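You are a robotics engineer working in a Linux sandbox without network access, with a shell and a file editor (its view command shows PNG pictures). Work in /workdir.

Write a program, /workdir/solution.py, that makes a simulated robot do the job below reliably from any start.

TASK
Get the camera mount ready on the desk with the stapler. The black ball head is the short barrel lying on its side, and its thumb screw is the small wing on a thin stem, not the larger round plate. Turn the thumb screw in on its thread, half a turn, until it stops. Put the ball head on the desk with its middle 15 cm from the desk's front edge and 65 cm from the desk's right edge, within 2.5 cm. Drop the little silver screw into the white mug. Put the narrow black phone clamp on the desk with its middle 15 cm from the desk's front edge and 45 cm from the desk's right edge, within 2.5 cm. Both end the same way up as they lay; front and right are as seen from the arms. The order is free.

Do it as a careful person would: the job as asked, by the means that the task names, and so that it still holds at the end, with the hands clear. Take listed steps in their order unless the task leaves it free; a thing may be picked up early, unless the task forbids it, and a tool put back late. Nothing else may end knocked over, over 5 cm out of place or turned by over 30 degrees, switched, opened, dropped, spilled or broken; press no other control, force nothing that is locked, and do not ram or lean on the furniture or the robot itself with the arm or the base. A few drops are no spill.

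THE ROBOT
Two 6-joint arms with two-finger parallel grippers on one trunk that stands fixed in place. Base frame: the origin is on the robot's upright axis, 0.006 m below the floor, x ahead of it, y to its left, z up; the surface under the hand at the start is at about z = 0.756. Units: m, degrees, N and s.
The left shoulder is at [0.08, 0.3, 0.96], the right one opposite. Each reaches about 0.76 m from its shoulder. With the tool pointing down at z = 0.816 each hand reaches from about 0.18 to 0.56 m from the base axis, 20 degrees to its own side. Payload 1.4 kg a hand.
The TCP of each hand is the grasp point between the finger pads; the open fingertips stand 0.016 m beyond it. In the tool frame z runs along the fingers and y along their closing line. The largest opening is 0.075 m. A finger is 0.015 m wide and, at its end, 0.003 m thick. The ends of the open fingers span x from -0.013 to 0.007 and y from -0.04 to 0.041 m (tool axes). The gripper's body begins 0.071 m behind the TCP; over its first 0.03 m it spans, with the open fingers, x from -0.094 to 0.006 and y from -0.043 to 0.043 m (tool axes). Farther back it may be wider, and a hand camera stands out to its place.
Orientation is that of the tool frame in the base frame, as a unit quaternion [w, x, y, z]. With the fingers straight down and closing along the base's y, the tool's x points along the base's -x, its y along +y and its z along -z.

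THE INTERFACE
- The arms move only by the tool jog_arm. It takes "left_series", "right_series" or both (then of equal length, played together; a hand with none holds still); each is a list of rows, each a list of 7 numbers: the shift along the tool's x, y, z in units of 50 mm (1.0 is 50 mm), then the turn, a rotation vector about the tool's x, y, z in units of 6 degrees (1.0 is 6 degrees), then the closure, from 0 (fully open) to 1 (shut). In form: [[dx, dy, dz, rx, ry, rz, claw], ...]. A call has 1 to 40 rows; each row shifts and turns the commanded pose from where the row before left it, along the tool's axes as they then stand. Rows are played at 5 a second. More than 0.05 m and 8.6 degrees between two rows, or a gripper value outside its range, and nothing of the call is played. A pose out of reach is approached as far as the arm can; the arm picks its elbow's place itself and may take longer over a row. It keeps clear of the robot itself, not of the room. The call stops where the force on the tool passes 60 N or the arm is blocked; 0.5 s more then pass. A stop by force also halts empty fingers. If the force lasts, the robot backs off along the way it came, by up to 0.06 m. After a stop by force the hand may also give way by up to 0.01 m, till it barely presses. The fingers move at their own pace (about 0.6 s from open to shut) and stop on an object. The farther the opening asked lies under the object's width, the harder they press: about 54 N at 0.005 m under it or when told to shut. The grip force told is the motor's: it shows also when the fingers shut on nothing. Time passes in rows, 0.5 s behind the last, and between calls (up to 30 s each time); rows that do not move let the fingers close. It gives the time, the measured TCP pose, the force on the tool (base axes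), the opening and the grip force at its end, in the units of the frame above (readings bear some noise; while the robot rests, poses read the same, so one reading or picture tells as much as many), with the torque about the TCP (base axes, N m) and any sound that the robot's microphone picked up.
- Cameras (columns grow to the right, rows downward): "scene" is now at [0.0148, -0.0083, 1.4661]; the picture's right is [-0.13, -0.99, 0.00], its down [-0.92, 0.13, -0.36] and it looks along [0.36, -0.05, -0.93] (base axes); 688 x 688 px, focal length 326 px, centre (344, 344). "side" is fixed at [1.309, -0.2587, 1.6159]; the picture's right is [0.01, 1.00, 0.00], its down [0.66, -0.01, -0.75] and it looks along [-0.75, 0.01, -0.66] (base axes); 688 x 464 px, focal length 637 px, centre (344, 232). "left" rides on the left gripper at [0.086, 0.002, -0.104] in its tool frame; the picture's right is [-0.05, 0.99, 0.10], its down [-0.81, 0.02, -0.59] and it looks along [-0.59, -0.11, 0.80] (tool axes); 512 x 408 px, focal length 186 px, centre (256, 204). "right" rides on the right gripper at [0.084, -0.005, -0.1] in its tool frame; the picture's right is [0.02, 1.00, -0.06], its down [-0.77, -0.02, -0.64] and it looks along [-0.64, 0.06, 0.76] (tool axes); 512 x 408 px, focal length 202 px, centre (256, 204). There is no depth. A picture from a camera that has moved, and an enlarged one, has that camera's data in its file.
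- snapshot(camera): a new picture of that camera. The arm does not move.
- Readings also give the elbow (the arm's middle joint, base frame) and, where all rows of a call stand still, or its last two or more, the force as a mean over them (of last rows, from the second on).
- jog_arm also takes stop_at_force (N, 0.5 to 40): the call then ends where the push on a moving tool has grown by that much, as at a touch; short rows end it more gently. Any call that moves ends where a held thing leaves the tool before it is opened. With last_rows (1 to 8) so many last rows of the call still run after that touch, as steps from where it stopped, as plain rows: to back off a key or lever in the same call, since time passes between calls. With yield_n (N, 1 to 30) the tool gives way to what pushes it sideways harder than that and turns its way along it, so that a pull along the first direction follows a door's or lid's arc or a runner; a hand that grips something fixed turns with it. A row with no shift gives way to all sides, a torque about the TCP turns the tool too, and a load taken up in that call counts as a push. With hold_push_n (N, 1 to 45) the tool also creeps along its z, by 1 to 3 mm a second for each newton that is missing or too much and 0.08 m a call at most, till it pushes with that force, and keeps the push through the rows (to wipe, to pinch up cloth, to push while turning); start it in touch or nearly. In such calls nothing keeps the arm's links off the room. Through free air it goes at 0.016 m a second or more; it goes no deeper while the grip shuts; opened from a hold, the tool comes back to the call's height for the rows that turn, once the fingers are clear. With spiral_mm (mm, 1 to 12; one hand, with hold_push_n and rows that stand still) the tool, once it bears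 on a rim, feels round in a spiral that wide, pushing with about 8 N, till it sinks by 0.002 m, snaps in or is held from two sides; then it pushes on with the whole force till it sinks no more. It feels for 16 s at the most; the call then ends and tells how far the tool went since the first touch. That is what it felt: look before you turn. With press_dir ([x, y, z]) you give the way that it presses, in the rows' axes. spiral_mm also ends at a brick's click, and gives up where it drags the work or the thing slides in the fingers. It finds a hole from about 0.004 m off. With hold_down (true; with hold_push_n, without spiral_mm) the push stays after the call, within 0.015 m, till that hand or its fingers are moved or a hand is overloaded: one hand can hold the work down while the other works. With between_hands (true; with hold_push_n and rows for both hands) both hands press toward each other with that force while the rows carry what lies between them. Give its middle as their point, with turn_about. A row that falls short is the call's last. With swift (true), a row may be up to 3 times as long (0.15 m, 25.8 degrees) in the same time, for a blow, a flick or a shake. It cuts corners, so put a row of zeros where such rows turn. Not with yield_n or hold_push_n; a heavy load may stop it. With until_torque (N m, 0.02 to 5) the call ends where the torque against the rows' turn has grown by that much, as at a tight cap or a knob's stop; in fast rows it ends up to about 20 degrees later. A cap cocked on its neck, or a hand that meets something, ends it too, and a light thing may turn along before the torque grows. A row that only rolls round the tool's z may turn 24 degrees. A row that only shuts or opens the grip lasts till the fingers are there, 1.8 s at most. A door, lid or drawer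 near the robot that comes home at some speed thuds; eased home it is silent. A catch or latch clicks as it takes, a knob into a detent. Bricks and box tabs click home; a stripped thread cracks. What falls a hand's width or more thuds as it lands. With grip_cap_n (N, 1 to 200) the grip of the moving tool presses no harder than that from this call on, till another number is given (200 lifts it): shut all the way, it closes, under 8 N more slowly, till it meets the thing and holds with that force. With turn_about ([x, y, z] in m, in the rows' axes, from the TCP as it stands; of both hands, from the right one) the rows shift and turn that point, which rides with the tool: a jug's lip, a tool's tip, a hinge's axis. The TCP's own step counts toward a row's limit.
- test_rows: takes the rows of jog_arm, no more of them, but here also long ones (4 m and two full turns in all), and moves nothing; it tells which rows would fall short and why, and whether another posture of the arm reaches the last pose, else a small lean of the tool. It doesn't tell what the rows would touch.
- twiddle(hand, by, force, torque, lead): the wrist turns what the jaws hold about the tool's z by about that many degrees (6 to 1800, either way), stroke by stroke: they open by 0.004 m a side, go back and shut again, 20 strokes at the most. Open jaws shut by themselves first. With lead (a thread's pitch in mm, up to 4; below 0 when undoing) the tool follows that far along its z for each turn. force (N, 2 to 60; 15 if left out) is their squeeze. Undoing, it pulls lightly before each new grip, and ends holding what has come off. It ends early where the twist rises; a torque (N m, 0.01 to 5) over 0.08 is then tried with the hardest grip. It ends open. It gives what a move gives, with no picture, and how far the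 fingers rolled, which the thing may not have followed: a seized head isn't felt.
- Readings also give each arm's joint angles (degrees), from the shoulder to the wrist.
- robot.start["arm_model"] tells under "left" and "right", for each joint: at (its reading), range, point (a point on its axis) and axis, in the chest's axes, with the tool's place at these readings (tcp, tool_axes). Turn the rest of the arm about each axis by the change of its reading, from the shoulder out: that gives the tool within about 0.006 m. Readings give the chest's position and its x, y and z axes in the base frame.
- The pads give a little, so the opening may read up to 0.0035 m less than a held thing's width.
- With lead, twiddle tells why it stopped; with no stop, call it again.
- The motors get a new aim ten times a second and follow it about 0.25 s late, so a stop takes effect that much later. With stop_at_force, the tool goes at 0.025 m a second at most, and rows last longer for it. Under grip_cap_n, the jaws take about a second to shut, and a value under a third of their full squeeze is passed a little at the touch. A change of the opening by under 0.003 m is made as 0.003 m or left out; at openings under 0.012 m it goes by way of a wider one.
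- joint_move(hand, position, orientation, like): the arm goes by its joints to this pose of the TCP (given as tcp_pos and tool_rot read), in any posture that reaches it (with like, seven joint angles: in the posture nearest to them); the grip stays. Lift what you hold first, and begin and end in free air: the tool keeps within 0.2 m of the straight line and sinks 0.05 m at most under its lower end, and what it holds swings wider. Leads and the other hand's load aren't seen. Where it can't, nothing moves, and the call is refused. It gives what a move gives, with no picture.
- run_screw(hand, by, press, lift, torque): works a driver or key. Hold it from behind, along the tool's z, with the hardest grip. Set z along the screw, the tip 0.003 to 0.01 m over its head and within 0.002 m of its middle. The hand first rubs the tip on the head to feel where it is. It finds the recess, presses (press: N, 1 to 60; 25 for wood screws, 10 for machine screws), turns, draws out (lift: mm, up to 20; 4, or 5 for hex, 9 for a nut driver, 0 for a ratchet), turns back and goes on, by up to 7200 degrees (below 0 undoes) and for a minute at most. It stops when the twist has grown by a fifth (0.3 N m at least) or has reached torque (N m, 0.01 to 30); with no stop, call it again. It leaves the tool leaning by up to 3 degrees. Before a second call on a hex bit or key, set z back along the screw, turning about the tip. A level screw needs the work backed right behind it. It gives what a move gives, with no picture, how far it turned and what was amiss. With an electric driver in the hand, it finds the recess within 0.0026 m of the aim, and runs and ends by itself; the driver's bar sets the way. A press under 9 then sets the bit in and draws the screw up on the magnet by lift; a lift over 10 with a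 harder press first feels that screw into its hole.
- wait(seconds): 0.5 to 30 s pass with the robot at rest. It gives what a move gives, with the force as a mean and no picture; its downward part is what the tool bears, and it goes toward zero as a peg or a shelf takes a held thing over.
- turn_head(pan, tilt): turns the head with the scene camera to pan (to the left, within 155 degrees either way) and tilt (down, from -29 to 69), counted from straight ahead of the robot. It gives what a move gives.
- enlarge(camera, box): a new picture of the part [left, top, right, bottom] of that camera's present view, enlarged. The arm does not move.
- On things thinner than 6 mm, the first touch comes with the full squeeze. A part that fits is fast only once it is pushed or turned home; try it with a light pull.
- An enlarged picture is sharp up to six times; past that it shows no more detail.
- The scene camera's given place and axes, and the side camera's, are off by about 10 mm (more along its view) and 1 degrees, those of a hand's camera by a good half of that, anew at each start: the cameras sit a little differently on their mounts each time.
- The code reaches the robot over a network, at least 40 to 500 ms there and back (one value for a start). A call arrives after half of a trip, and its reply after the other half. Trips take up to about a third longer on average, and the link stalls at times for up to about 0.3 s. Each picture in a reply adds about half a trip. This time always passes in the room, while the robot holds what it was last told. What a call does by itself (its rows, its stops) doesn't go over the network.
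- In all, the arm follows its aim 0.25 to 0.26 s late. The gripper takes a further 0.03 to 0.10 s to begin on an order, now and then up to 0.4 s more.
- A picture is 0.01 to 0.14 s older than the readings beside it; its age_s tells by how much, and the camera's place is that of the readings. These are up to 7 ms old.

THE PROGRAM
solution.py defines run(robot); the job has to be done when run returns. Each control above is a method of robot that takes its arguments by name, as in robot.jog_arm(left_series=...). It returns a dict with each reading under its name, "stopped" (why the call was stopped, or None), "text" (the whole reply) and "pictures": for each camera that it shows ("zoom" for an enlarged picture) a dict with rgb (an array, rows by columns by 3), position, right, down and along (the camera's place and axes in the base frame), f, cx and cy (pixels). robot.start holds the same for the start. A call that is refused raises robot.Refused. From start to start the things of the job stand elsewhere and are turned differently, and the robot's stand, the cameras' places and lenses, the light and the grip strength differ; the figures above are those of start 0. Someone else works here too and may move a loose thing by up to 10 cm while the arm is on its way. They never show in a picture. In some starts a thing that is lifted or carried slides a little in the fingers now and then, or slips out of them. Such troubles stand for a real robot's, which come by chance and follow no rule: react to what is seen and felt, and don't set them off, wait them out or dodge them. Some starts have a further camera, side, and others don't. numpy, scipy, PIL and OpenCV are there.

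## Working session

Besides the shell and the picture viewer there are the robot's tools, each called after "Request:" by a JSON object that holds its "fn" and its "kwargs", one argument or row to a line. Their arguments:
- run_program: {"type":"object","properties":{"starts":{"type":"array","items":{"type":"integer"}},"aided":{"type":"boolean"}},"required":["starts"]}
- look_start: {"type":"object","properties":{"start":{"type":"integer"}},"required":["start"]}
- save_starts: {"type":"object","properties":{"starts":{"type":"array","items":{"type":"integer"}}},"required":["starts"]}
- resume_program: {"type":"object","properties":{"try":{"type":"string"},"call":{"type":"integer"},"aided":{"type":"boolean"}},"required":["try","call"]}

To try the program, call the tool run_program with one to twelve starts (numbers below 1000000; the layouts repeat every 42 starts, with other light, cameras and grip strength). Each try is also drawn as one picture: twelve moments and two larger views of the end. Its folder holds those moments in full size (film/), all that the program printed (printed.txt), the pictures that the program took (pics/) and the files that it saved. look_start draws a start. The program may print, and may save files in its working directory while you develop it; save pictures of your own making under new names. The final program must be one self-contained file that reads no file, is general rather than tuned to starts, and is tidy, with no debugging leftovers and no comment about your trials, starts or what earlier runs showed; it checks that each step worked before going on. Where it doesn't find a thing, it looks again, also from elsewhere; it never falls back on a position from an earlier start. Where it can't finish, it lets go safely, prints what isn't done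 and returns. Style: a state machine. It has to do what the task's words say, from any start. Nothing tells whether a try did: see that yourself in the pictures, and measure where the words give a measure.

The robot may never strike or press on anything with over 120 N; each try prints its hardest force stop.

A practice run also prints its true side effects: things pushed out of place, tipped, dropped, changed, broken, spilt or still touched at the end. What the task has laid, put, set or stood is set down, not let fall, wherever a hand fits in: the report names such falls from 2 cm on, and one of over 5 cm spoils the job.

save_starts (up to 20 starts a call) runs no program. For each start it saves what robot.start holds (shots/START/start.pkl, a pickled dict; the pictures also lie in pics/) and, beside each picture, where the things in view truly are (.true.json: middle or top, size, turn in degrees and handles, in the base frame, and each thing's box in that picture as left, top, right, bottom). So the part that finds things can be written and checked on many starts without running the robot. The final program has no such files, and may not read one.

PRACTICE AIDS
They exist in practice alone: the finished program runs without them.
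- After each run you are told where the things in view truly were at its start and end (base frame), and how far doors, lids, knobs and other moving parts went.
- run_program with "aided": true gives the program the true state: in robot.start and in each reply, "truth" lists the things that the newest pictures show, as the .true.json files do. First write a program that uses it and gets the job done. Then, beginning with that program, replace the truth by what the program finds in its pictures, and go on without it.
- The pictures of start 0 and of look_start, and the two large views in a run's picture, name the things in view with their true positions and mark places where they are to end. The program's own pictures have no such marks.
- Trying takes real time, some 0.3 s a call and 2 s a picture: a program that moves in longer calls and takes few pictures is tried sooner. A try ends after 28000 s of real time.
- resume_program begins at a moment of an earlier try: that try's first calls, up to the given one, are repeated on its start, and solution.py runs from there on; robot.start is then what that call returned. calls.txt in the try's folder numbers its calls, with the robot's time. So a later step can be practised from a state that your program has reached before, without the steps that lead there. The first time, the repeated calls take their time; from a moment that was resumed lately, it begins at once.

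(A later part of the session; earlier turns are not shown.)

Request:
{"fn": "run_program", "kwargs": {
  "starts": [20,22,30,32,11,12,36,16,17,19],
  "aided": true
}}

```text
start 20: the program ran to its end; ended at 712 s after 371 calls; force stops 0; side effects: none; picture: runs/014_start20/film.png
truly, at the start (base frame, m): camera ball head middle [0.513, -0.084, 0.777], turned -96.0 degrees; ball head thumb screw middle [0.518, -0.056, 0.778], turned to 0.0 degrees (shut 0.0, open 180.0); front right desk top [0.493, -0.077, 0.76], turned -89.0 degrees; furniture screw middle [0.417, -0.054, 0.766], turned -169.0 degrees; mug middle [0.562, -0.2, 0.806], turned -24.0 degrees; phone clamp middle [0.742, -0.226, 0.773], turned -52.0 degrees; stapler arm middle [0.587, 0.251, 0.802], turned to 0.0 degrees (shut 0.0, open 7.0); staple magazine middle [0.589, 0.254, 0.781], turned to -0.0 degrees (shut 0.0, open 6.0); stapler middle [0.588, 0.253, 0.773], turned -128.0 degrees; ball head camera plate middle [0.534, -0.106, 0.777], turned to -0.0 degrees (shut 0.0, open 120.0); phone stand cradle middle [0.707, 0.133, 0.797], turned to 0.0 degrees (shut 0.0, open 50.0); phone stand middle [0.703, 0.131, 0.77], turned -82.0 degrees; clamp jaw middle [0.772, -0.203, 0.771], slid to -0.0 (shut 0.0, open 0.032)
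truly, at the end (base frame, m): camera ball head middle [0.35, -0.03, 0.778], turned -45.0 degrees; ball head thumb screw middle [0.332, -0.008, 0.778], turned to 180.0 degrees (shut 0.0, open 180.0); front right desk top [0.493, -0.077, 0.76], turned -89.0 degrees; furniture screw middle [0.549, -0.176, 0.771], turned -165.0 degrees; mug middle [0.563, -0.203, 0.806], turned -27.0 degrees; phone clamp middle [0.345, -0.233, 0.773], turned -75.0 degrees
truly, parts that move: ball head thumb screw turns from 0 (shut) to 180 (open) degrees: 0 at the start, 0 to 180 on the way, 180 at the end; stapler arm turns from 0 (shut) to 7 (open) degrees: 0 at the start, 0 to 0 on the way, 0 at the end; staple magazine turns from 0 (shut) to 6 (open) degrees: -0 at the start, -0 to -0 on the way, -0 at the end; ball head camera plate turns from 0 (shut) to 120 (open) degrees: -0 at the start, -0 to 1.1 on the way, 1 at the end; phone stand cradle turns from 0 (shut) to 50 (open) degrees: 0 at the start, 0 to 0 on the way, 0 at the end; clamp jaw slides from 0 (shut) to 32 (open) mm: -0 at the start, -0 to -0 on the way, -0 at the end

start 22: the program ran to its end; ended at 356 s after 205 calls; force stops 0; side effects: none; picture: runs/014_start22/film.png
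truly, at the start (base frame, m): camera ball head middle [0.546, 0.076, 0.777], turned -104.0 degrees; ball head thumb screw middle [0.555, 0.102, 0.777], turned to 0.0 degrees (shut 0.0, open 180.0); front right desk top [0.506, -0.109, 0.76], turned -92.0 degrees; furniture screw middle [0.46, -0.178, 0.766], turned -174.0 degrees; mug middle [0.621, -0.154, 0.806], turned -147.0 degrees; phone clamp middle [0.755, -0.238, 0.773], turned -163.0 degrees; stapler arm middle [0.663, 0.241, 0.802], turned to 0.0 degrees (shut 0.0, open 7.0); staple magazine middle [0.663, 0.244, 0.781], turned to -0.0 degrees (shut 0.0, open 6.0); stapler middle [0.663, 0.243, 0.773], turned -93.0 degrees; ball head camera plate middle [0.564, 0.051, 0.777], turned to -0.0 degrees (shut 0.0, open 120.0); clamp jaw middle [0.766, -0.274, 0.771], slid to -0.0 (shut 0.0, open 0.032); phone stand cradle middle [0.782, 0.127, 0.797], turned to 0.0 degrees (shut 0.0, open 50.0); phone stand middle [0.778, 0.125, 0.77], turned -86.0 degrees
truly, at the end (base frame, m): camera ball head middle [0.37, -0.06, 0.777], turned -45.0 degrees; ball head thumb screw middle [0.352, -0.038, 0.777], turned to 180.0 degrees (shut 0.0, open 180.0); front right desk top [0.506, -0.109, 0.76], turned -92.0 degrees; furniture screw middle [0.616, -0.149, 0.771], turned 88.0 degrees; mug middle [0.619, -0.154, 0.806], turned -146.0 degrees; phone clamp middle [0.358, -0.241, 0.773], turned 179.0 degrees
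truly, parts that move: ball head thumb screw turns from 0 (shut) to 180 (open) degrees: 0 at the start, 0 to 180 on the way, 180 at the end; stapler arm turns from 0 (shut) to 7 (open) degrees: 0 at the start, 0 to 0 on the way, 0 at the end; staple magazine turns from 0 (shut) to 6 (open) degrees: -0 at the start, -0 to -0 on the way, -0 at the end; ball head camera plate turns from 0 (shut) to 120 (open) degrees: -0 at the start, -0 to 1 on the way, 1 at the end; clamp jaw slides from 0 (shut) to 32 (open) mm: -0 at the start, -0 to -0 on the way, -0 at the end; phone stand cradle turns from 0 (shut) to 50 (open) degrees: 0 at the start, 0 to 0 on the way, 0 at the end

start 30: the program ran to its end; ended at 498 s after 295 calls; force stops 0; side effects: none; picture: runs/014_start30/film.png
truly, at the start (base frame, m): camera ball head middle [0.414, -0.186, 0.758], turned -90.0 degrees; ball head thumb screw middle [0.417, -0.158, 0.758], turned to 0.0 degrees (shut 0.0, open 180.0); front right desk top [0.436, -0.1, 0.741], turned -94.0 degrees; furniture screw middle [0.324, -0.137, 0.747], turned -149.0 degrees; mug middle [0.525, -0.397, 0.789], turned 125.0 degrees; phone clamp middle [0.651, -0.457, 0.754], turned 66.0 degrees; ball head camera plate middle [0.438, -0.206, 0.758], turned to -0.0 degrees (shut 0.0, open 120.0)
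truly, at the end (base frame, m): camera ball head middle [0.302, -0.036, 0.758], turned -31.0 degrees; ball head thumb screw middle [0.28, -0.02, 0.758], turned to 180.0 degrees (shut 0.0, open 180.0); front right desk top [0.436, -0.1, 0.741], turned -94.0 degrees; furniture screw middle [0.55, -0.406, 0.752], turned -178.0 degrees; mug middle [0.525, -0.401, 0.789], turned 128.0 degrees; phone clamp middle [0.299, -0.245, 0.754], turned 75.0 degrees
truly, parts that move: ball head thumb screw turns from 0 (shut) to 180 (open) degrees: 0 at the start, 0 to 180 on the way, 180 at the end; ball head camera plate turns from 0 (shut) to 120 (open) degrees: -0 at the start, -0 to 0.9 on the way, 0.9 at the end; stapler arm turns from 0 (shut) to 7 (open) degrees: 0 at the start, 0 to 0 on the way, 0 at the end; phone stand cradle turns from 0 (shut) to 50 (open) degrees: 0 at the start, 0 to 0 on the way, 0 at the end; staple magazine turns from 0 (shut) to 6 (open) degrees: -0 at the start, -0 to -0 on the way, -0 at the end; clamp jaw slides from 0 (shut) to 32 (open) mm: -0 at the start, -0 to -0 on the way, -0 at the end
take_to_goal: the thing is not where it was

start 32: the program ran to its end; ended at 358 s after 217 calls; force stops 0; side effects: none; picture: runs/014_start32/film.png
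truly, at the start (base frame, m): camera ball head middle [0.588, -0.047, 0.761], turned -98.0 degrees; ball head thumb screw middle [0.595, -0.02, 0.761], turned to 0.0 degrees (shut 0.0, open 180.0); front right desk top [0.509, -0.136, 0.744], turned -97.0 degrees; furniture screw middle [0.248, -0.247, 0.749], turned -146.0 degrees; mug middle [0.609, -0.277, 0.793], turned -148.0 degrees; phone clamp middle [0.717, -0.274, 0.757], turned -165.0 degrees
truly, at the end (base frame, m): camera ball head middle [0.381, -0.07, 0.761], turned -60.0 degrees; ball head thumb screw middle [0.369, -0.044, 0.761], turned to 180.0 degrees (shut 0.0, open 180.0); front right desk top [0.509, -0.136, 0.744], turned -97.0 degrees; mug middle [0.608, -0.276, 0.793], turned -148.0 degrees; phone clamp middle [0.358, -0.256, 0.757], turned -150.0 degrees
truly, parts that move: ball head thumb screw turns from 0 (shut) to 180 (open) degrees: 0 at the start, 0 to 180 on the way, 180 at the end; ball head camera plate turns from 0 (shut) to 120 (open) degrees: -0 at the start, -0 to 0.5 on the way, 0.5 at the end; stapler arm turns from 0 (shut) to 7 (open) degrees: 0 at the start, 0 to 0 on the way, 0 at the end; phone stand cradle turns from 0 (shut) to 50 (open) degrees: 0 at the start, 0 to 0 on the way, 0 at the end; staple magazine turns from 0 (shut) to 6 (open) degrees: -0 at the start, -0 to -0 on the way, -0 at the end; clamp jaw slides from 0 (shut) to 32 (open) mm: -0 at the start, -0 to -0 on the way, -0 at the end

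start 11: the program ran to its end; ended at 528 s after 271 calls; force stops 0; side effects: none; picture: runs/014_start11/film.png
truly, at the start (base frame, m): camera ball head middle [0.647, -0.078, 0.76], turned -98.0 degrees; ball head thumb screw middle [0.653, -0.05, 0.76], turned to 0.0 degrees (shut 0.0, open 180.0); front right desk top [0.533, -0.124, 0.742], turned -93.0 degrees; mug middle [0.592, -0.344, 0.789], turned -115.0 degrees; phone clamp middle [0.743, -0.189, 0.755], turned 7.0 degrees
truly, at the end (base frame, m): camera ball head middle [0.401, -0.066, 0.76], turned -60.0 degrees; ball head thumb screw middle [0.389, -0.04, 0.76], turned to 180.0 degrees (shut 0.0, open 180.0); front right desk top [0.533, -0.124, 0.742], turned -93.0 degrees; furniture screw middle [0.601, -0.304, 0.753], turned 119.0 degrees; mug middle [0.592, -0.344, 0.789], turned -115.0 degrees; phone clamp middle [0.381, -0.276, 0.755], turned -1.0 degrees
truly, parts that move: ball head thumb screw turns from 0 (shut) to 180 (open) degrees: 0 at the start, 0 to 180 on the way, 180 at the end; stapler arm turns from 0 (shut) to 7 (open) degrees: 0 at the start, 0 to 0 on the way, 0 at the end; staple magazine turns from 0 (shut) to 6 (open) degrees: -0 at the start, -0 to -0 on the way, -0 at the end; ball head camera plate turns from 0 (shut) to 120 (open) degrees: -0 at the start, -0 to -0 on the way, -0 at the end; clamp jaw slides from 0 (shut) to 32 (open) mm: -0 at the start, -0 to -0 on the way, -0 at the end; phone stand cradle turns from 0 (shut) to 50 (open) degrees: 0 at the start, 0 to 0 on the way, 0 at the end
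take_screw: the thing is not where it was

start 12: the program ran to its end; ended at 338 s after 216 calls; force stops 0; side effects: none; picture: runs/014_start12/film.png
truly, at the start (base frame, m): camera ball head middle [0.475, 0.132, 0.771], turned -103.0 degrees; front right desk top [0.5, 0.096, 0.753], turned -89.0 degrees; furniture screw middle [0.488, -0.164, 0.759], turned 104.0 degrees; mug middle [0.613, -0.217, 0.801], turned 49.0 degrees; phone clamp middle [0.75, -0.311, 0.767], turned -73.0 degrees; ball head camera plate middle [0.493, 0.107, 0.771], turned to -0.0 degrees (shut 0.0, open 120.0); stapler arm middle [0.67, 0.253, 0.796], turned to 0.0 degrees (shut 0.0, open 7.0); staple magazine middle [0.668, 0.256, 0.774], turned to -0.0 degrees (shut 0.0, open 6.0); stapler middle [0.669, 0.254, 0.766], turned -60.0 degrees; clamp jaw middle [0.786, -0.3, 0.764], slid to -0.0 (shut 0.0, open 0.032); phone stand cradle middle [0.777, 0.174, 0.79], turned to 0.0 degrees (shut 0.0, open 50.0); phone stand middle [0.773, 0.172, 0.764], turned -83.0 degrees
truly, at the end (base frame, m): camera ball head middle [0.355, 0.144, 0.771], turned -29.0 degrees; front right desk top [0.5, 0.096, 0.753], turned -89.0 degrees; furniture screw middle [0.622, -0.217, 0.765], turned -113.0 degrees; mug middle [0.613, -0.217, 0.801], turned 49.0 degrees; phone clamp middle [0.36, -0.066, 0.767], turned -29.0 degrees
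truly, parts that move: ball head camera plate turns from 0 (shut) to 120 (open) degrees: -0 at the start, -0 to 2.1 on the way, 1 at the end; stapler arm turns from 0 (shut) to 7 (open) degrees: 0 at the start, 0 to 0 on the way, 0 at the end; staple magazine turns from 0 (shut) to 6 (open) degrees: -0 at the start, -0 to -0 on the way, -0 at the end; clamp jaw slides from 0 (shut) to 32 (open) mm: -0 at the start, -0 to -0 on the way, -0 at the end; phone stand cradle turns from 0 (shut) to 50 (open) degrees: 0 at the start, 0 to 0 on the way, 0 at the end; ball head thumb screw turns from 0 (shut) to 180 (open) degrees: 0 at the start, 0 to 180 on the way, 180 at the end

start 36: the program ran to its end; ended at 431 s after 272 calls; force stops 0; side effects: none; picture: runs/014_start36/film.png
truly, at the start (base frame, m): camera ball head middle [0.331, 0.365, 0.767], turned -64.0 degrees; ball head thumb screw middle [0.321, 0.391, 0.767], turned to 0.0 degrees (shut 0.0, open 180.0); front right desk top [0.387, 0.236, 0.749], turned -48.0 degrees; furniture screw middle [0.358, 0.004, 0.756], turned 131.0 degrees; mug middle [0.514, 0.078, 0.8], turned 54.0 degrees; phone clamp middle [0.649, 0.203, 0.763], turned -172.0 degrees; ball head camera plate middle [0.36, 0.358, 0.767], turned to -0.0 degrees (shut 0.0, open 120.0); stapler arm middle [0.322, 0.515, 0.792], turned to 0.0 degrees (shut 0.0, open 7.0); staple magazine middle [0.32, 0.517, 0.771], turned to -0.0 degrees (shut 0.0, open 6.0); phone stand cradle middle [0.421, 0.537, 0.786], turned to 0.0 degrees (shut 0.0, open 50.0); stapler middle [0.321, 0.516, 0.762], turned -38.0 degrees; phone stand middle [0.42, 0.532, 0.76], turned -35.0 degrees; clamp jaw middle [0.654, 0.166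, 0.76], slid to -0.0 (shut 0.0, open 0.032)
truly, at the end (base frame, m): camera ball head middle [0.255, 0.177, 0.767], turned 37.0 degrees; ball head thumb screw middle [0.231, 0.162, 0.767], turned to 180.0 degrees (shut 0.0, open 180.0); front right desk top [0.387, 0.236, 0.749], turned -48.0 degrees; mug middle [0.514, 0.078, 0.8], turned 54.0 degrees; phone clamp middle [0.393, 0.036, 0.763], turned 120.0 degrees; stapler arm middle [0.322, 0.515, 0.792], turned to 0.0 degrees (shut 0.0, open 7.0); staple magazine middle [0.32, 0.517, 0.771], turned to -0.0 degrees (shut 0.0, open 6.0); stapler middle [0.321, 0.516, 0.762], turned -38.0 degrees; phone stand cradle middle [0.421, 0.537, 0.786], turned to 0.0 degrees (shut 0.0, open 50.0); phone stand middle [0.42, 0.532, 0.76], turned -35.0 degrees
truly, parts that move: ball head thumb screw turns from 0 (shut) to 180 (open) degrees: 0 at the start, 0 to 180 on the way, 180 at the end; ball head camera plate turns from 0 (shut) to 120 (open) degrees: -0 at the start, -0 to 8.8 on the way, 5.4 at the end; stapler arm turns from 0 (shut) to 7 (open) degrees: 0 at the start, 0 to 0 on the way, 0 at the end; staple magazine turns from 0 (shut) to 6 (open) degrees: -0 at the start, -0 to -0 on the way, -0 at the end; phone stand cradle turns from 0 (shut) to 50 (open) degrees: 0 at the start, 0 to 0 on the way, 0 at the end; clamp jaw slides from 0 (shut) to 32 (open) mm: -0 at the start, -0 to -0 on the way, -0 at the end

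start 16: the program ran to its end; ended at 334 s after 193 calls; force stops 0; side effects: none; picture: runs/014_start16/film.png
truly, at the start (base frame, m): camera ball head middle [0.427, 0.009, 0.761], turned -95.0 degrees; ball head thumb screw middle [0.433, 0.037, 0.761], turned to 0.0 degrees (shut 0.0, open 180.0); front right desk top [0.454, -0.101, 0.743], turned -91.0 degrees; mug middle [0.479, -0.137, 0.794], turned 105.0 degrees; phone clamp middle [0.619, -0.187, 0.757], turned 130.0 degrees; clamp jaw middle [0.59, -0.211, 0.754], slid to -0.0 (shut 0.0, open 0.032); stapler arm middle [0.605, 0.09, 0.786], turned to 0.0 degrees (shut 0.0, open 7.0); staple magazine middle [0.607, 0.093, 0.764], turned to -0.0 degrees (shut 0.0, open 6.0); ball head camera plate middle [0.449, -0.013, 0.761], turned to -0.0 degrees (shut 0.0, open 120.0); stapler middle [0.606, 0.092, 0.756], turned -119.0 degrees; phone stand cradle middle [0.727, 0.04, 0.78], turned to 0.0 degrees (shut 0.0, open 50.0); phone stand middle [0.723, 0.037, 0.754], turned -79.0 degrees
truly, at the end (base frame, m): camera ball head middle [0.317, -0.048, 0.761], turned -30.0 degrees; ball head thumb screw middle [0.294, -0.032, 0.761], turned to 180.0 degrees (shut 0.0, open 180.0); front right desk top [0.454, -0.101, 0.743], turned -91.0 degrees; mug middle [0.479, -0.137, 0.794], turned 105.0 degrees; phone clamp middle [0.319, -0.243, 0.757], turned 135.0 degrees; clamp jaw middle [0.292, -0.27, 0.754], slid to -0.0 (shut 0.0, open 0.032)
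truly, parts that move: ball head thumb screw turns from 0 (shut) to 180 (open) degrees: 0 at the start, 0 to 180 on the way, 180 at the end; clamp jaw slides from 0 (shut) to 32 (open) mm: -0 at the start, -0 to -0 on the way, -0 at the end; stapler arm turns from 0 (shut) to 7 (open) degrees: 0 at the start, 0 to 0 on the way, 0 at the end; staple magazine turns from 0 (shut) to 6 (open) degrees: -0 at the start, -0 to -0 on the way, -0 at the end; ball head camera plate turns from 0 (shut) to 120 (open) degrees: -0 at the start, -0 to 0.4 on the way, 0.3 at the end; phone stand cradle turns from 0 (shut) to 50 (open) degrees: 0 at the start, 0 to 0 on the way, 0 at the end

start 17: the program ran to its end; ended at 398 s after 208 calls; force stops 0; side effects: none; picture: runs/014_start17/film.png
truly, at the start (base frame, m): camera ball head middle [0.387, 0.049, 0.758], turned -97.0 degrees; ball head thumb screw middle [0.393, 0.076, 0.758], turned to 0.0 degrees (shut 0.0, open 180.0); front right desk top [0.503, -0.102, 0.74], turned -90.0 degrees; mug middle [0.545, -0.104, 0.791], turned -91.0 degrees; phone clamp middle [0.661, -0.21, 0.754], turned 104.0 degrees; ball head camera plate middle [0.408, 0.026, 0.758], turned to -0.0 degrees (shut 0.0, open 120.0); stapler arm middle [0.599, 0.165, 0.783], turned to 0.0 degrees (shut 0.0, open 7.0); stapler middle [0.598, 0.167, 0.753], turned -77.0 degrees
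truly, at the end (base frame, m): camera ball head middle [0.367, -0.057, 0.758], turned -48.0 degrees; ball head thumb screw middle [0.35, -0.035, 0.758], turned to 180.0 degrees (shut 0.0, open 180.0); front right desk top [0.503, -0.102, 0.74], turned -90.0 degrees; mug middle [0.545, -0.104, 0.791], turned -91.0 degrees; phone clamp middle [0.367, -0.258, 0.754], turned 105.0 degrees
truly, parts that move: ball head thumb screw turns from 0 (shut) to 180 (open) degrees: 0 at the start, 0 to 180 on the way, 180 at the end; ball head camera plate turns from 0 (shut) to 120 (open) degrees: -0 at the start, -0 to 0.4 on the way, -0 at the end; stapler arm turns from 0 (shut) to 7 (open) degrees: 0 at the start, 0 to 0 on the way, 0 at the end; phone stand cradle turns from 0 (shut) to 50 (open) degrees: 0 at the start, 0 to 0 on the way, 0 at the end; clamp jaw slides from 0 (shut) to 32 (open) mm: -0 at the start, -0 to -0 on the way, -0 at the end; staple magazine turns from 0 (shut) to 6 (open) degrees: -0 at the start, -0 to -0 on the way, -0 at the end

start 19: the program ran to its end; ended at 294 s after 183 calls; force stops 0; side effects: none; picture: runs/014_start19/film.png
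truly, at the start (base frame, m): camera ball head middle [0.417, -0.059, 0.765], turned -90.0 degrees; ball head thumb screw middle [0.42, -0.031, 0.765], turned to 0.0 degrees (shut 0.0, open 180.0); front right desk top [0.462, -0.042, 0.747], turned -87.0 degrees; furniture screw middle [0.344, -0.094, 0.753], turned 126.0 degrees; mug middle [0.48, -0.21, 0.797], turned -108.0 degrees; phone clamp middle [0.624, -0.255, 0.76], turned 107.0 degrees; clamp jaw middle [0.588, -0.266, 0.758], slid to -0.0 (shut 0.0, open 0.032); ball head camera plate middle [0.441, -0.079, 0.765], turned to -0.0 degrees (shut 0.0, open 120.0); stapler arm middle [0.664, 0.227, 0.79], turned to 0.0 degrees (shut 0.0, open 7.0); staple magazine middle [0.661, 0.228, 0.768], turned to -0.0 degrees (shut 0.0, open 6.0); stapler middle [0.662, 0.227, 0.76], turned -19.0 degrees; phone stand cradle middle [0.725, 0.121, 0.784], turned to 0.0 degrees (shut 0.0, open 50.0); phone stand middle [0.721, 0.118, 0.758], turned -80.0 degrees
truly, at the end (base frame, m): camera ball head middle [0.32, -0.003, 0.765], turned -30.0 degrees; ball head thumb screw middle [0.297, 0.013, 0.765], turned to 180.0 degrees (shut 0.0, open 180.0); front right desk top [0.462, -0.042, 0.747], turned -87.0 degrees; mug middle [0.48, -0.21, 0.797], turned -108.0 degrees; phone clamp middle [0.336, -0.199, 0.76], turned 135.0 degrees
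truly, parts that move: ball head thumb screw turns from 0 (shut) to 180 (open) degrees: 0 at the start, 0 to 180 on the way, 180 at the end; clamp jaw slides from 0 (shut) to 32 (open) mm: -0 at the start, -0 to -0 on the way, -0 at the end; ball head camera plate turns from 0 (shut) to 120 (open) degrees: -0 at the start, -0 to 0.4 on the way, 0.3 at the end; stapler arm turns from 0 (shut) to 7 (open) degrees: 0 at the start, 0 to 0 on the way, 0 at the end; staple magazine turns from 0 (shut) to 6 (open) degrees: -0 at the start, -0 to -0 on the way, -0 at the end; phone stand cradle turns from 0 (shut) to 50 (open) degrees: 0 at the start, 0 to 0 on the way, 0 at the end
```

```bash
cd /workdir && ls runs/014_start11 && cat dev/summ.py && cat dev/wrap.py
```

```text
calls.txt
film
film.png
fits
pics
printed.txt
solution.py
trace.txt
import json,glob,pickle,sys,os
import numpy as np
def truth(s):
    d={}
    for f in glob.glob(f'/workdir/shots/{s}/pics/*.true.json'):
        for t in json.load(open(f))['things']:
            d[t['name']]=t
    return d
if __name__=='__main__':
  for s in sorted(int(x) for x in os.listdir('/workdir/shots')):
    if not (int(sys.argv[1])<=s<int(sys.argv[2])): continue
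    d=truth(s); st=pickle.load(open(f'/workdir/shots/{s}/start.pkl','rb'))
    print('==',s,len(st['pictures']),st['head pan, tilt'],np.round(st['left_tcp_pos'],2),np.round(st['right_tcp_pos'],2), end=' ')
    for n,t in d.items():
        if 'top' in t: print(n,t['top'],t['size'],t['yaw'],end=' ')
    print()
    print('   ',end='')
    for n,t in d.items():
        if 'size' in t and 'centre' in t: print(n.split()[-1],t['centre'][:2],int(t['yaw']),t['tilt'] or '',end='|')
    t=d.get('ball head thumb screw')
    if t: print(' ts',t['axis'],t['now'],t['shut_open'],end='')
    print()


# ======================= development tracing (not part of the final file)
import os, time, pickle, functools
_S = {"rig": None, "n": 0, "truth": {}, "calls": 0, "t0": time.time(), "last": {}}
os.makedirs("fits", exist_ok=True); _F = open("trace.txt", "w", buffering=1)
def _log(*a): print(f"{_S['calls']:3d} {_S['rig'].readings['time_s'] if _S['rig'] else 0:6.1f}", *a, file=_F)
def _v(x, k=1000, d=1): return "[" + " ".join(f"{v*k:.{d}f}" for v in np.ravel(x)) + "]"
def _six(x): return _v(x[:3]) + _v(x[3:], 57.3)
def _wrap(owner, name, after, before=None):
    f = owner[name] if isinstance(owner, dict) else getattr(owner, name)
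    @functools.wraps(f)
    def g(*a, **k):
        t = time.process_time(); b = before(*a, **k) if before else None
        try: r = f(*a, **k)
        except Trouble as e:
            if not hasattr(e, "seen"): e.seen = 1; _log("TROUBLE", name, e)
            raise
        _S["dt"] = time.process_time() - t; _S["b"] = b
        if after: after(r, *a, **k)
        return r
    if isinstance(owner, dict): owner[name] = g
    else: setattr(owner, name, g)
def _draw(view, parts, tag):
    im = cv2.cvtColor((255 * (np.clip(view.grey * (6 if np.median(view.grey) < 8 else 1), 0, 255) / 255) ** .7).astype(np.uint8), cv2.COLOR_GRAY2BGR)
    im[view.hidden, 0] = im[view.hidden, 0] // 2 + 60
    c = [view.project(p) for p in parts]; i, j, sh, n = outline(c, 3.0); f = np.vstack(c); P = np.round(f[i] + sh[:, None] * (f[j] - f[i])).astype(int)
    P = P[((P >= 0) & (P < view.size)).all(1)]; im[P[:, 1], P[:, 0]] = (0, 255, 0)
    if len(P) and view.size[0] > 600:
        u = P.mean(0).astype(int); im = np.pad(im, ((204, 204), (256, 256), (0, 0)))[u[1]:u[1] + 408, u[0]:u[0] + 512].copy()
    cv2.imwrite(f"fits/{_S['calls']:03d}_{tag}.jpg", im, [1, 92])
def _call(r, rig, control, **k):
    _S["rig"] = rig; _S["calls"] += 1
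    if control == "joint_move": _log("JM", _v(k["position"]), _v(np.subtract(r[k["hand"] + "_tcp_pos"], k["position"])), r["text"].split("\n")[0][:150])
    if r.get("stopped"): _log("STOPPED", r["stopped"])
    for l in r["text"].split("\n"):
        if "out of reach" in l or "sound" in l.lower() or "hear" in l.lower() or "itself" in l: _log("TEXT", l[:200])
    t = r.get("truth") or []
    for x in (t["things"] if isinstance(t, dict) else t):
        if "centre" not in x: continue
        o = _S["last"].get(x["name"]); _S["truth"][x["name"]] = x
        if "now" in x:
            if o and abs(o["now"] - x["now"]) > (2 if x["moves"] == "turns" else .002): _log("      ~", x["name"], x["now"])
            elif o: continue
        elif o and (np.linalg.norm(np.subtract(o["centre"], x["centre"])) > .0035 or abs(wrap(o["yaw"] - x["yaw"])) > 4 or abs(o["tilt"] - x["tilt"]) > 3):
            _log("      ~", x["name"], x["centre"], x["yaw"], x["tilt"])
        elif o: continue
        _S["last"][x["name"]] = x
_wrap(Rig, "call", _call)
def _dark(r, view, name, at):
    if view.size[0] == view.size[1] or view.size[0] == 512: _log("  dark", name, _v(r[0].at, d=0), f"turn {r[0].turn:.0f} s{r[0].scale:.3f} bend {r[0].bend:.0f} q{r[1]:.2f}"); _draw(view, r[0].parts, name[:4])
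_G = globals()
_wrap(_G, "recognise_dark", _dark)
_wrap(_G, "recognise_mug", lambda r, view, g: (_log("  mug", _v(r[0].at, d=0), f"turn {r[0].turn:.0f} s{r[0].scale:.3f} q{r[1]:.2f}"), _draw(view, r[0].parts, "mug")))
_wrap(_G, "match_glitter", lambda r, view, shapes, reach: (_log(f"  glitter q{r[0].max():.2f} turn {r[0].argmax()*360//len(shapes)}", _v(np.vstack(shapes[0]).mean(0), d=0)),
      _draw(view, [p + view.T[:3, :2] @ r[1][r[0].argmax()] / view.pixels_per_metre(p[0]) for p in shapes[r[0].argmax()]], "screw")))
def _fit(r, view, build, *a, **k): _S["fit"] = (view, build(r.values), r)
_wrap(_G, "fit_outline", _fit)
def _adopt(arm, bias, doubt, good):
    f = _S.pop("fit", None)
    if f and f[0].size[0] == 512: _draw(f[0], f[1], "sight")
    _log("  sight", arm.name, _six(bias), "+-", _six(np.sqrt(np.diag(doubt))), f"q{f[2].quality:.2f}" if f else "", good)
_wrap(Arm, "adopt", None, _adopt)
_wrap(Arm, "view", lambda *a, **k: _S.pop("fit", None))
_wrap(Arm, "calibrate_camera", lambda r, arm: (_log("  mount", _six(_S["fit"][2].values), f"q{_S['fit'][2].quality:.2f}"), _draw(*_S["fit"][:2], "fingers")))
_wrap(_G, "find_desk", lambda r, v, h: _log("  desk", r and (_v(r.frame[:3, 3], d=0), round(heading(r.frame[:3, 0]), 1), _v([r.depth, r.width], d=0))))
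_wrap(Arm, "settle", lambda r, arm, goal, *a, **k: _log("  settle", arm.name, f"n{_S['calls']-_S['b']}", _six(twist(goal, arm.pose)), "lead", _v(twist(arm.reading, arm.aim)[:3], d=0), "F", _v(arm.read("wrist_force"), 1, 0)), lambda *a, **k: _S["calls"])
_wrap(Arm, "touch_down", lambda r, arm, *a, **k: _log("  touch", arm.name, f"n{_S['calls']-_S['b']}", _v(arm.pose[:3, 3])), lambda *a, **k: _S["calls"])
_wrap(Arm, "grip", lambda r, arm, o, **k: _log("  grip", arm.name, f"{o*1000:.0f} -> {r*1000:.1f}", arm.read("finger_force")))
def _play(r, arm, aims, **k):
    if _S.get("state", "").startswith("turn_") and arm.opening == 0:
        z = arm.reading[:3, 2]; tq = arm.read("torque") + np.cross(-arm.reading[:3, :3] @ arm.linkage.wrist_in_tool, arm.read("wrist_force"))
        _log("  roll", f'{_S["job"].turned:.0f}', "lead", _six(np.r_[arm.reading[:3, :3].T @ twist(arm.reading, arm.aim)[:3], turn_between(arm.reading, arm.aim)]), f"T {arm.read('torque') @ z:.2f} {tq @ z:.2f} F", _v(arm.read("wrist_force"), 1, 0), f"w{arm.width*1000:.1f} h{arm.rig.right.width*1000:.1f}", _S["truth"].get("ball head thumb screw", {}).get("now"))
_wrap(Arm, "play", _play)
_wrap(World, "route", lambda r, w, arm, *a, **k: _log("  route", arm.name, " ".join(_v(x * [1, 1000, 1000, 1, 1, 1], 1, 0) for x in r), f"{_S['dt']:.1f}s"))
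_wrap(Job, "take", None, lambda job, thing, pick: _log("  take", thing.name, pick.arm.name, f"margin {pick.margin*1000:.0f} cost {pick.grasp.cost*1000:.1f}", _v(pick.grasp.T[:3, 3], d=0), _v(Rotation.from_matrix(pick.grasp.T[:3, :3] @ DOWN).as_euler("ZYX"), 57.3, 0)))
_wrap(Arm, "find_seat", lambda r, arm, shape, g: (_log("  seat", _six(np.r_[(inverse(r[0]) @ g.seat)[:3, 3], turn_between(g.seat, r[0])]), f"q{r[1]:.2f} w{arm.width*1000:.1f}"), _draw(_S["fit"][0], moved(arm.pose @ inverse(r[0]), shape), "seat")))
def _goals(r, job, names):
    w = job.world; _log("  things", *[f"{n} {_v((w.things[n].at - w.goals[n])[:2], d=0)}" for n in GOALS if n in w.things], "screw" in w.things, "clutter", len(w.clutter))
_wrap(Job, "survey", _goals)
def _dump(job, *a):
    w = job.world
    pickle.dump(dict(desk=tuple(w.desk), floor=w.floor, goals=w.goals, things=[(t.name, t.floor, *t.at[:2], t.turn, t.scale, t.bend) for t in w.things.values()], clutter=[vars(b) for b in w.clutter],
                arms=[(a.bias, a.camera) for a in job.rig.arms], readings={k: v for k, v in job.rig.readings.items() if k != "pictures"}, head=job.head.T), open(f"fits/{_S['calls']:03d}_world.pkl", "wb"))
_wrap(Job, "look_around", lambda r, job: _dump(job))
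def _state(n):
    def f(job): _S["state"] = n; _S["job"] = job; _log("==", n, f"cpu {time.process_time():.0f} real {time.time()-_S['t0']:.0f}", sorted(job.done) if n in ("finish", "choose") else "")
    return f
_src = open(__file__).read() if "__file__" in globals() and os.path.exists(__file__) else open("/workdir/solution.py").read()
import re
for _n in re.findall(r"def (\w+)\(self\):", _src[_src.index("    # states"):_src.index("    # steps that")]): _wrap(Job, _n, None, _state(_n))
```

View /workdir/runs/014_start11/film.png

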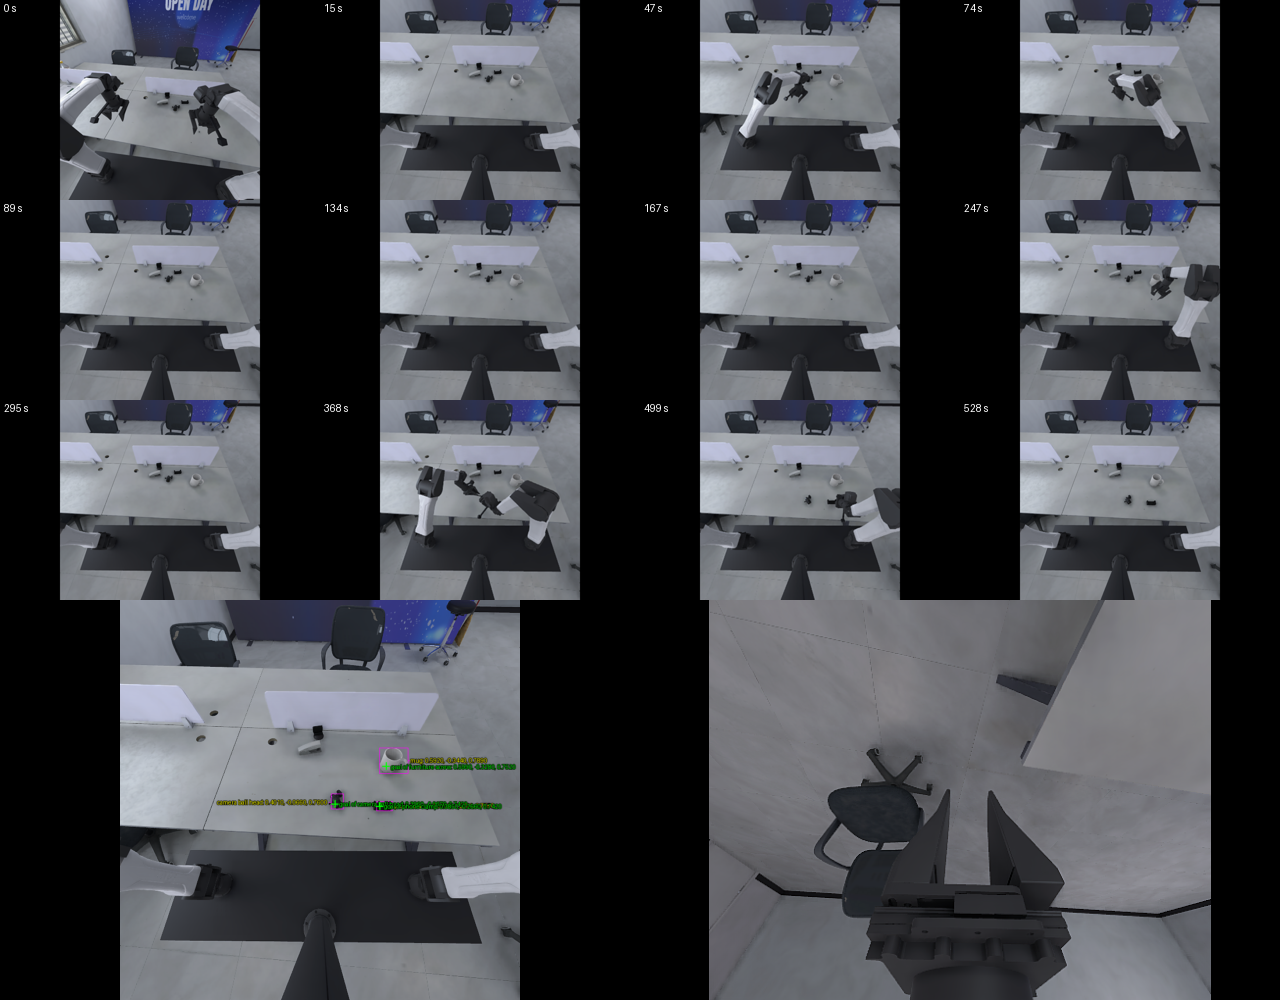

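```bash
cd /workdir && ls runs/014_start11/film | head -40; cat runs/014_start11/printed.txt; tail -3 runs/014_start11/calls.txt; ls runs/014_start11/pics | tail -5
cat > dev/score.py <<'E'
import sys, numpy as np
# rows: start deskx desky deskyaw  bx by  cx cy cyaw
for l in sys.stdin:
    if not l.strip(): continue
    s,dx,dy,yaw,bx,by,cx,cy,cyaw=map(float,l.split())
    a=np.radians(yaw+90); R=np.array([[np.cos(a),-np.sin(a)],[np.sin(a),np.cos(a)]])
    gb=np.array([dx,dy])+R@[-.14,.05]; gc=np.array([dx,dy])+R@[-.14,-.15]
    c=np.array([cx,cy]); w=c+.0078*np.array([np.cos(np.radians(cyaw+90)),np.sin(np.radians(cyaw+90))])
    print(int(s),"ball %.0f"%(1000*np.linalg.norm(gb-[bx,by])),np.round(1000*R.T@([bx,by]-gb)),"clamp body %.0f whole %.0f"%(1000*np.linalg.norm(gc-c),1000*np.linalg.norm(gc-w)),np.round(1000*R.T@(w-gc)))
E
python dev/score.py <<'E'
20 .493 -.077 -89 .35 -.03 .345 -.233 -75
22 .506 -.109 -92 .37 -.06 .358 -.241 179
30 .436 -.1 -94 .302 -.036 .299 -.245 75
32 .509 -.136 -97 .381 -.07 .358 -.256 -150
11 .533 -.124 -93 .401 -.066 .381 -.276 -1
12 .5 .096 -89 .355 .144 .36 -.066 -29
36 .387 .236 -48 .255 .177 .393 .036 120
16 .454 -.101 -91 .317 -.048 .319 -.243 135
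17 .503 -.102 -90 .367 -.057 .367 -.258 105
19 .462 -.042 -87 .32 -.003 .336 -.199 135
E
```

```text
00_0s.png
01_15s.png
02_47s.png
03_74s.png
04_89s.png
05_134s.png
06_167s.png
07_247s.png
08_295s.png
09_368s.png
10_499s.png
11_528s.png
take_screw: the thing is not where it was
269 522.7 s enlarge
270 525.9 s enlarge
271 527.3 s enlarge
309_zoom.png
310_zoom.json
310_zoom.png
311_zoom.json
311_zoom.png
20 ball 2 [-2. -1.] clamp body 11 whole 3 [-3. -2.]
22 ball 6 [ 2. -6.] clamp body 13 whole 6 [-3.  5.]
30 ball 5 [2. 4.] clamp body 14 whole 6 [ 6. -3.]
32 ball 5 [ 5. -0.] clamp body 13 whole 11 [9. 6.]
11 ball 5 [5. 1.] clamp body 10 whole 5 [-4. -2.]
12 ball 4 [-4.  1.] clamp body 10 whole 3 [ 1. -3.]
36 ball 6 [ 2. -6.] clamp body 11 whole 3 [ 3. -1.]
16 ball 2 [2. 1.] clamp body 9 whole 2 [2. 0.]
17 ball 6 [ 4. -5.] clamp body 7 whole 9 [-4. -8.]
19 ball 4 [ 0. -4.] clamp body 6 whole 5 [ 0. -5.]
```

```bash
cd /workdir && for s in 20 30 11; do echo "#### $s"; grep -E "==|TROUBLE|STOPPED|TEXT|JM|take |things" runs/014_start$s/trace.txt | cut -c1-170; done
```

```text
#### 20
  0    0.0 == prepare cpu 0 real 0 
 10   14.5   things ball head [168 -41] clamp [407 20] True clutter 4
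 39   83.8 == choose cpu 9 real 83 ['mug']
 44   83.8   things ball head [164 -52] clamp [399 11] True clutter 4
 44   83.8 == look_around cpu 15 real 99 
 44   83.8 == take_screw cpu 15 real 99 
 44   83.8   take screw right margin 38 cost 0.0 [-1 2 11] [-90 -2 0]
 75  144.0 == drop_screw cpu 16 real 138 
 84  171.3 == choose cpu 18 real 166 ['mug']
 93  171.3   things ball head [164 -52] clamp [399 11] False clutter 4
 93  171.3 == look_around cpu 24 real 186 
 93  171.3 == take_ball_head cpu 24 real 186 
 93  171.3   take ball head right margin 27 cost 1.5 [-26 0 5] [0 -32 0]
106  209.6 == present cpu 26 real 214 
109  217.7 == pinch_wing cpu 27 real 225 
129  251.2 == turn_thumb_screw cpu 28 real 265 
156  297.4 == set_down cpu 29 real 324 
168  325.1 == choose cpu 31 real 351 ['mug', 'screw', 'thumb screw']
172  325.1   things ball head [1 3] clamp [399 11] False clutter 4
172  325.1 == look_around cpu 36 real 369 
172  325.1 == take_to_goal cpu 36 real 369 
172  325.1   take mug right margin 25 cost 0.0 [-28 22 90] [45 -17 -0]
193  368.8 == set_down cpu 38 real 399 
208  397.8 == choose cpu 39 real 428 ['ball head', 'mug', 'screw', 'thumb screw']
212  397.8   things ball head [1 3] clamp [399 11] False clutter 4
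212  397.8 == look_around cpu 44 real 442 
212  397.8 == take_to_goal cpu 44 real 442 
212  397.8   take clamp right margin 4 cost 11.1 [-34 2 19] [-20 -48 -0]
239  453.5 == set_down cpu 47 real 479 
260  496.6 == choose cpu 48 real 522 ['ball head', 'screw', 'thumb screw']
264  496.6   things ball head [1 3] clamp [1 400] False clutter 4
264  496.6 == look_around cpu 53 real 534 
264  496.6 == take_to_goal cpu 53 real 534 
264  496.6   take clamp right margin 32 cost 0.0 [-34 0 21] [0 -17 0]
284  543.3 == set_down cpu 58 real 567 
302  578.9 == choose cpu 60 real 601 ['ball head', 'screw', 'thumb screw']
306  578.9   things ball head [1 3] clamp [7 -14] False clutter 4
306  578.9 == look_around cpu 65 real 612 
306  578.9 == take_to_goal cpu 65 real 612 
306  578.9   take clamp right margin 58 cost 0.0 [24 0 21] [0 -17 0]
319  614.0 == set_down cpu 69 real 637 
330  635.8 == choose cpu 71 real 656 ['ball head', 'screw', 'thumb screw']
334  635.8   things ball head [1 3] clamp [2 1] False clutter 4
334  635.8 == look_around cpu 76 real 668 
334  635.8 == take_to_goal cpu 76 real 668 
334  635.8   take mug right margin 50 cost 0.0 [-33 14 90] [60 -17 0]
353  679.1 == set_down cpu 77 real 697 
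367  705.5 == choose cpu 79 real 721 ['ball head', 'clamp', 'screw', 'thumb screw']
371  705.5   things ball head [1 3] clamp [2 1] False clutter 4
371  705.5 == finish cpu 83 real 731 ['ball head', 'clamp', 'mug', 'screw', 'thumb screw']
#### 30
  0    0.0 == prepare cpu 0 real 0 
 10   11.1   things ball head [112 -148] clamp [350 -213] True clutter 4
 43   81.5 == choose cpu 9 real 76 ['mug']
 48   81.5   things ball head [113 -146] clamp [353 -213] True clutter 4
 48   81.5 == look_around cpu 13 real 89 
 48   81.5 == take_screw cpu 13 real 89 
 48   81.5   take screw right margin 53 cost 0.0 [-1 2 11] [-90 -2 0]
 65  117.5 == drop_screw cpu 15 real 112 
 75  143.6 == choose cpu 17 real 144 ['mug']
 84  143.6   things ball head [113 -146] clamp [353 -213] False clutter 3
 84  143.6 == look_around cpu 22 real 160 
 84  143.6 == take_ball_head cpu 22 real 160 
 84  143.6   take ball head right margin 28 cost 1.0 [-26 0 6] [0 -27 0]
 97  173.9 == present cpu 23 real 181 
100  181.3 == pinch_wing cpu 24 real 191 
116  205.8 == turn_thumb_screw cpu 26 real 222 
141  244.5 == set_down cpu 27 real 275 
158  275.6 == choose cpu 28 real 305 ['mug', 'screw', 'thumb screw']
163  275.6   things ball head [338 -408] False clutter 3
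163  275.6 == look_around cpu 33 real 319 
163  275.6 == take_to_goal cpu 33 real 319 
163  275.6   take mug right margin 36 cost 0.0 [-30 23 95] [-120 -17 0]
181  309.1 == set_down cpu 35 real 343 
202  340.8 == choose cpu 36 real 382 ['mug', 'screw', 'thumb screw']
206  340.8   things ball head [2 5] clamp [353 -213] False clutter 3
206  340.8 == look_around cpu 41 real 394 
206  340.8 == take_to_goal cpu 41 real 394 
206  340.8   take clamp right margin 25 cost 1.0 [34 -0 20] [180 -27 0]
208  355.1 TROUBLE adopt the thing is not where it was
208  355.1 == recover cpu 44 real 402 
209  361.9 == choose cpu 44 real 407 ['ball head', 'screw', 'thumb screw']
213  361.9   things ball head [2 5] clamp [346 -272] False clutter 4
213  361.9 == look_around cpu 49 real 417 
213  361.9 == take_to_goal cpu 49 real 417 
213  361.9   take clamp right margin 26 cost 5.3 [32 -0 28] [-90 -40 0]
230  395.5 == set_down cpu 52 real 443 
245  425.3 == choose cpu 53 real 473 ['ball head', 'screw', 'thumb screw']
249  425.3   things ball head [2 5] clamp [2 -2] False clutter 3
249  425.3 == look_around cpu 58 real 484 
249  425.3 == take_to_goal cpu 58 real 484 
249  425.3   take mug right margin 37 cost 0.0 [-23 30 95] [-135 -17 0]
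272  465.0 == set_down cpu 59 real 509 
291  492.6 == choose cpu 60 real 537 ['ball head', 'clamp', 'screw', 'thumb screw']
295  492.6   things ball head [2 5] clamp [2 -2] False clutter 2
295  492.6 == finish cpu 65 real 548 ['ball head', 'clamp', 'mug', 'screw', 'thumb screw']
#### 11
  0    0.0 == prepare cpu 0 real 0 
 10   13.8   things ball head [249 -13] clamp [354 84] True clutter 4
 43   88.1 == choose cpu 8 real 86 ['mug']
 51   88.1   things ball head [251 -9] clamp [357 88] True clutter 5
 51   88.1 == look_around cpu 14 real 104 
 51   88.1 == take_screw cpu 14 real 104 
 51   88.1   take screw left margin 57 cost 0.0 [-1 -2 11] [90 -2 0]
 53  103.3 TROUBLE adopt the thing is not where it was
 53  103.3 == recover cpu 15 real 110 
 54  108.4 == choose cpu 16 real 114 ['mug']
 63  108.4   things ball head [251 -9] clamp [357 88] False clutter 5
 63  108.4 == look_around cpu 21 real 130 
 98  209.0 TROUBLE adopt the thing is not where it was
105  229.1 == take_screw cpu 30 real 226 
105  229.1   take screw right margin 60 cost 0.0 [-1 2 11] [-90 -2 0]
125  269.9 == drop_screw cpu 32 real 257 
136  294.3 == choose cpu 34 real 280 ['mug']
145  294.3   things ball head [251 -9] clamp [357 88] False clutter 4
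145  294.3 == look_around cpu 39 real 295 
145  294.3 == take_ball_head cpu 39 real 295 
145  294.3   take ball head right margin 31 cost 2.0 [-26 0 5] [0 -37 0]
167  342.6 == present cpu 41 real 330 
170  351.6 == pinch_wing cpu 42 real 341 
186  378.0 == turn_thumb_screw cpu 43 real 373 
211  419.1 == set_down cpu 44 real 427 
226  448.6 == choose cpu 46 real 455 ['mug', 'screw', 'thumb screw']
230  448.6   things ball head [5 2] clamp [357 88] False clutter 4
230  448.6 == look_around cpu 51 real 465 
230  448.6 == take_to_goal cpu 51 real 465 
230  448.6   take clamp right margin 19 cost 12.3 [-32 21 27] [-90 -50 0]
251  491.8 == set_down cpu 53 real 492 
267  520.9 == choose cpu 55 real 517 ['ball head', 'mug', 'screw', 'thumb screw']
271  520.9   things ball head [5 2] clamp [-5 1] False clutter 4
271  520.9 == finish cpu 60 real 528 ['ball head', 'clamp', 'mug', 'screw', 'thumb screw']
```

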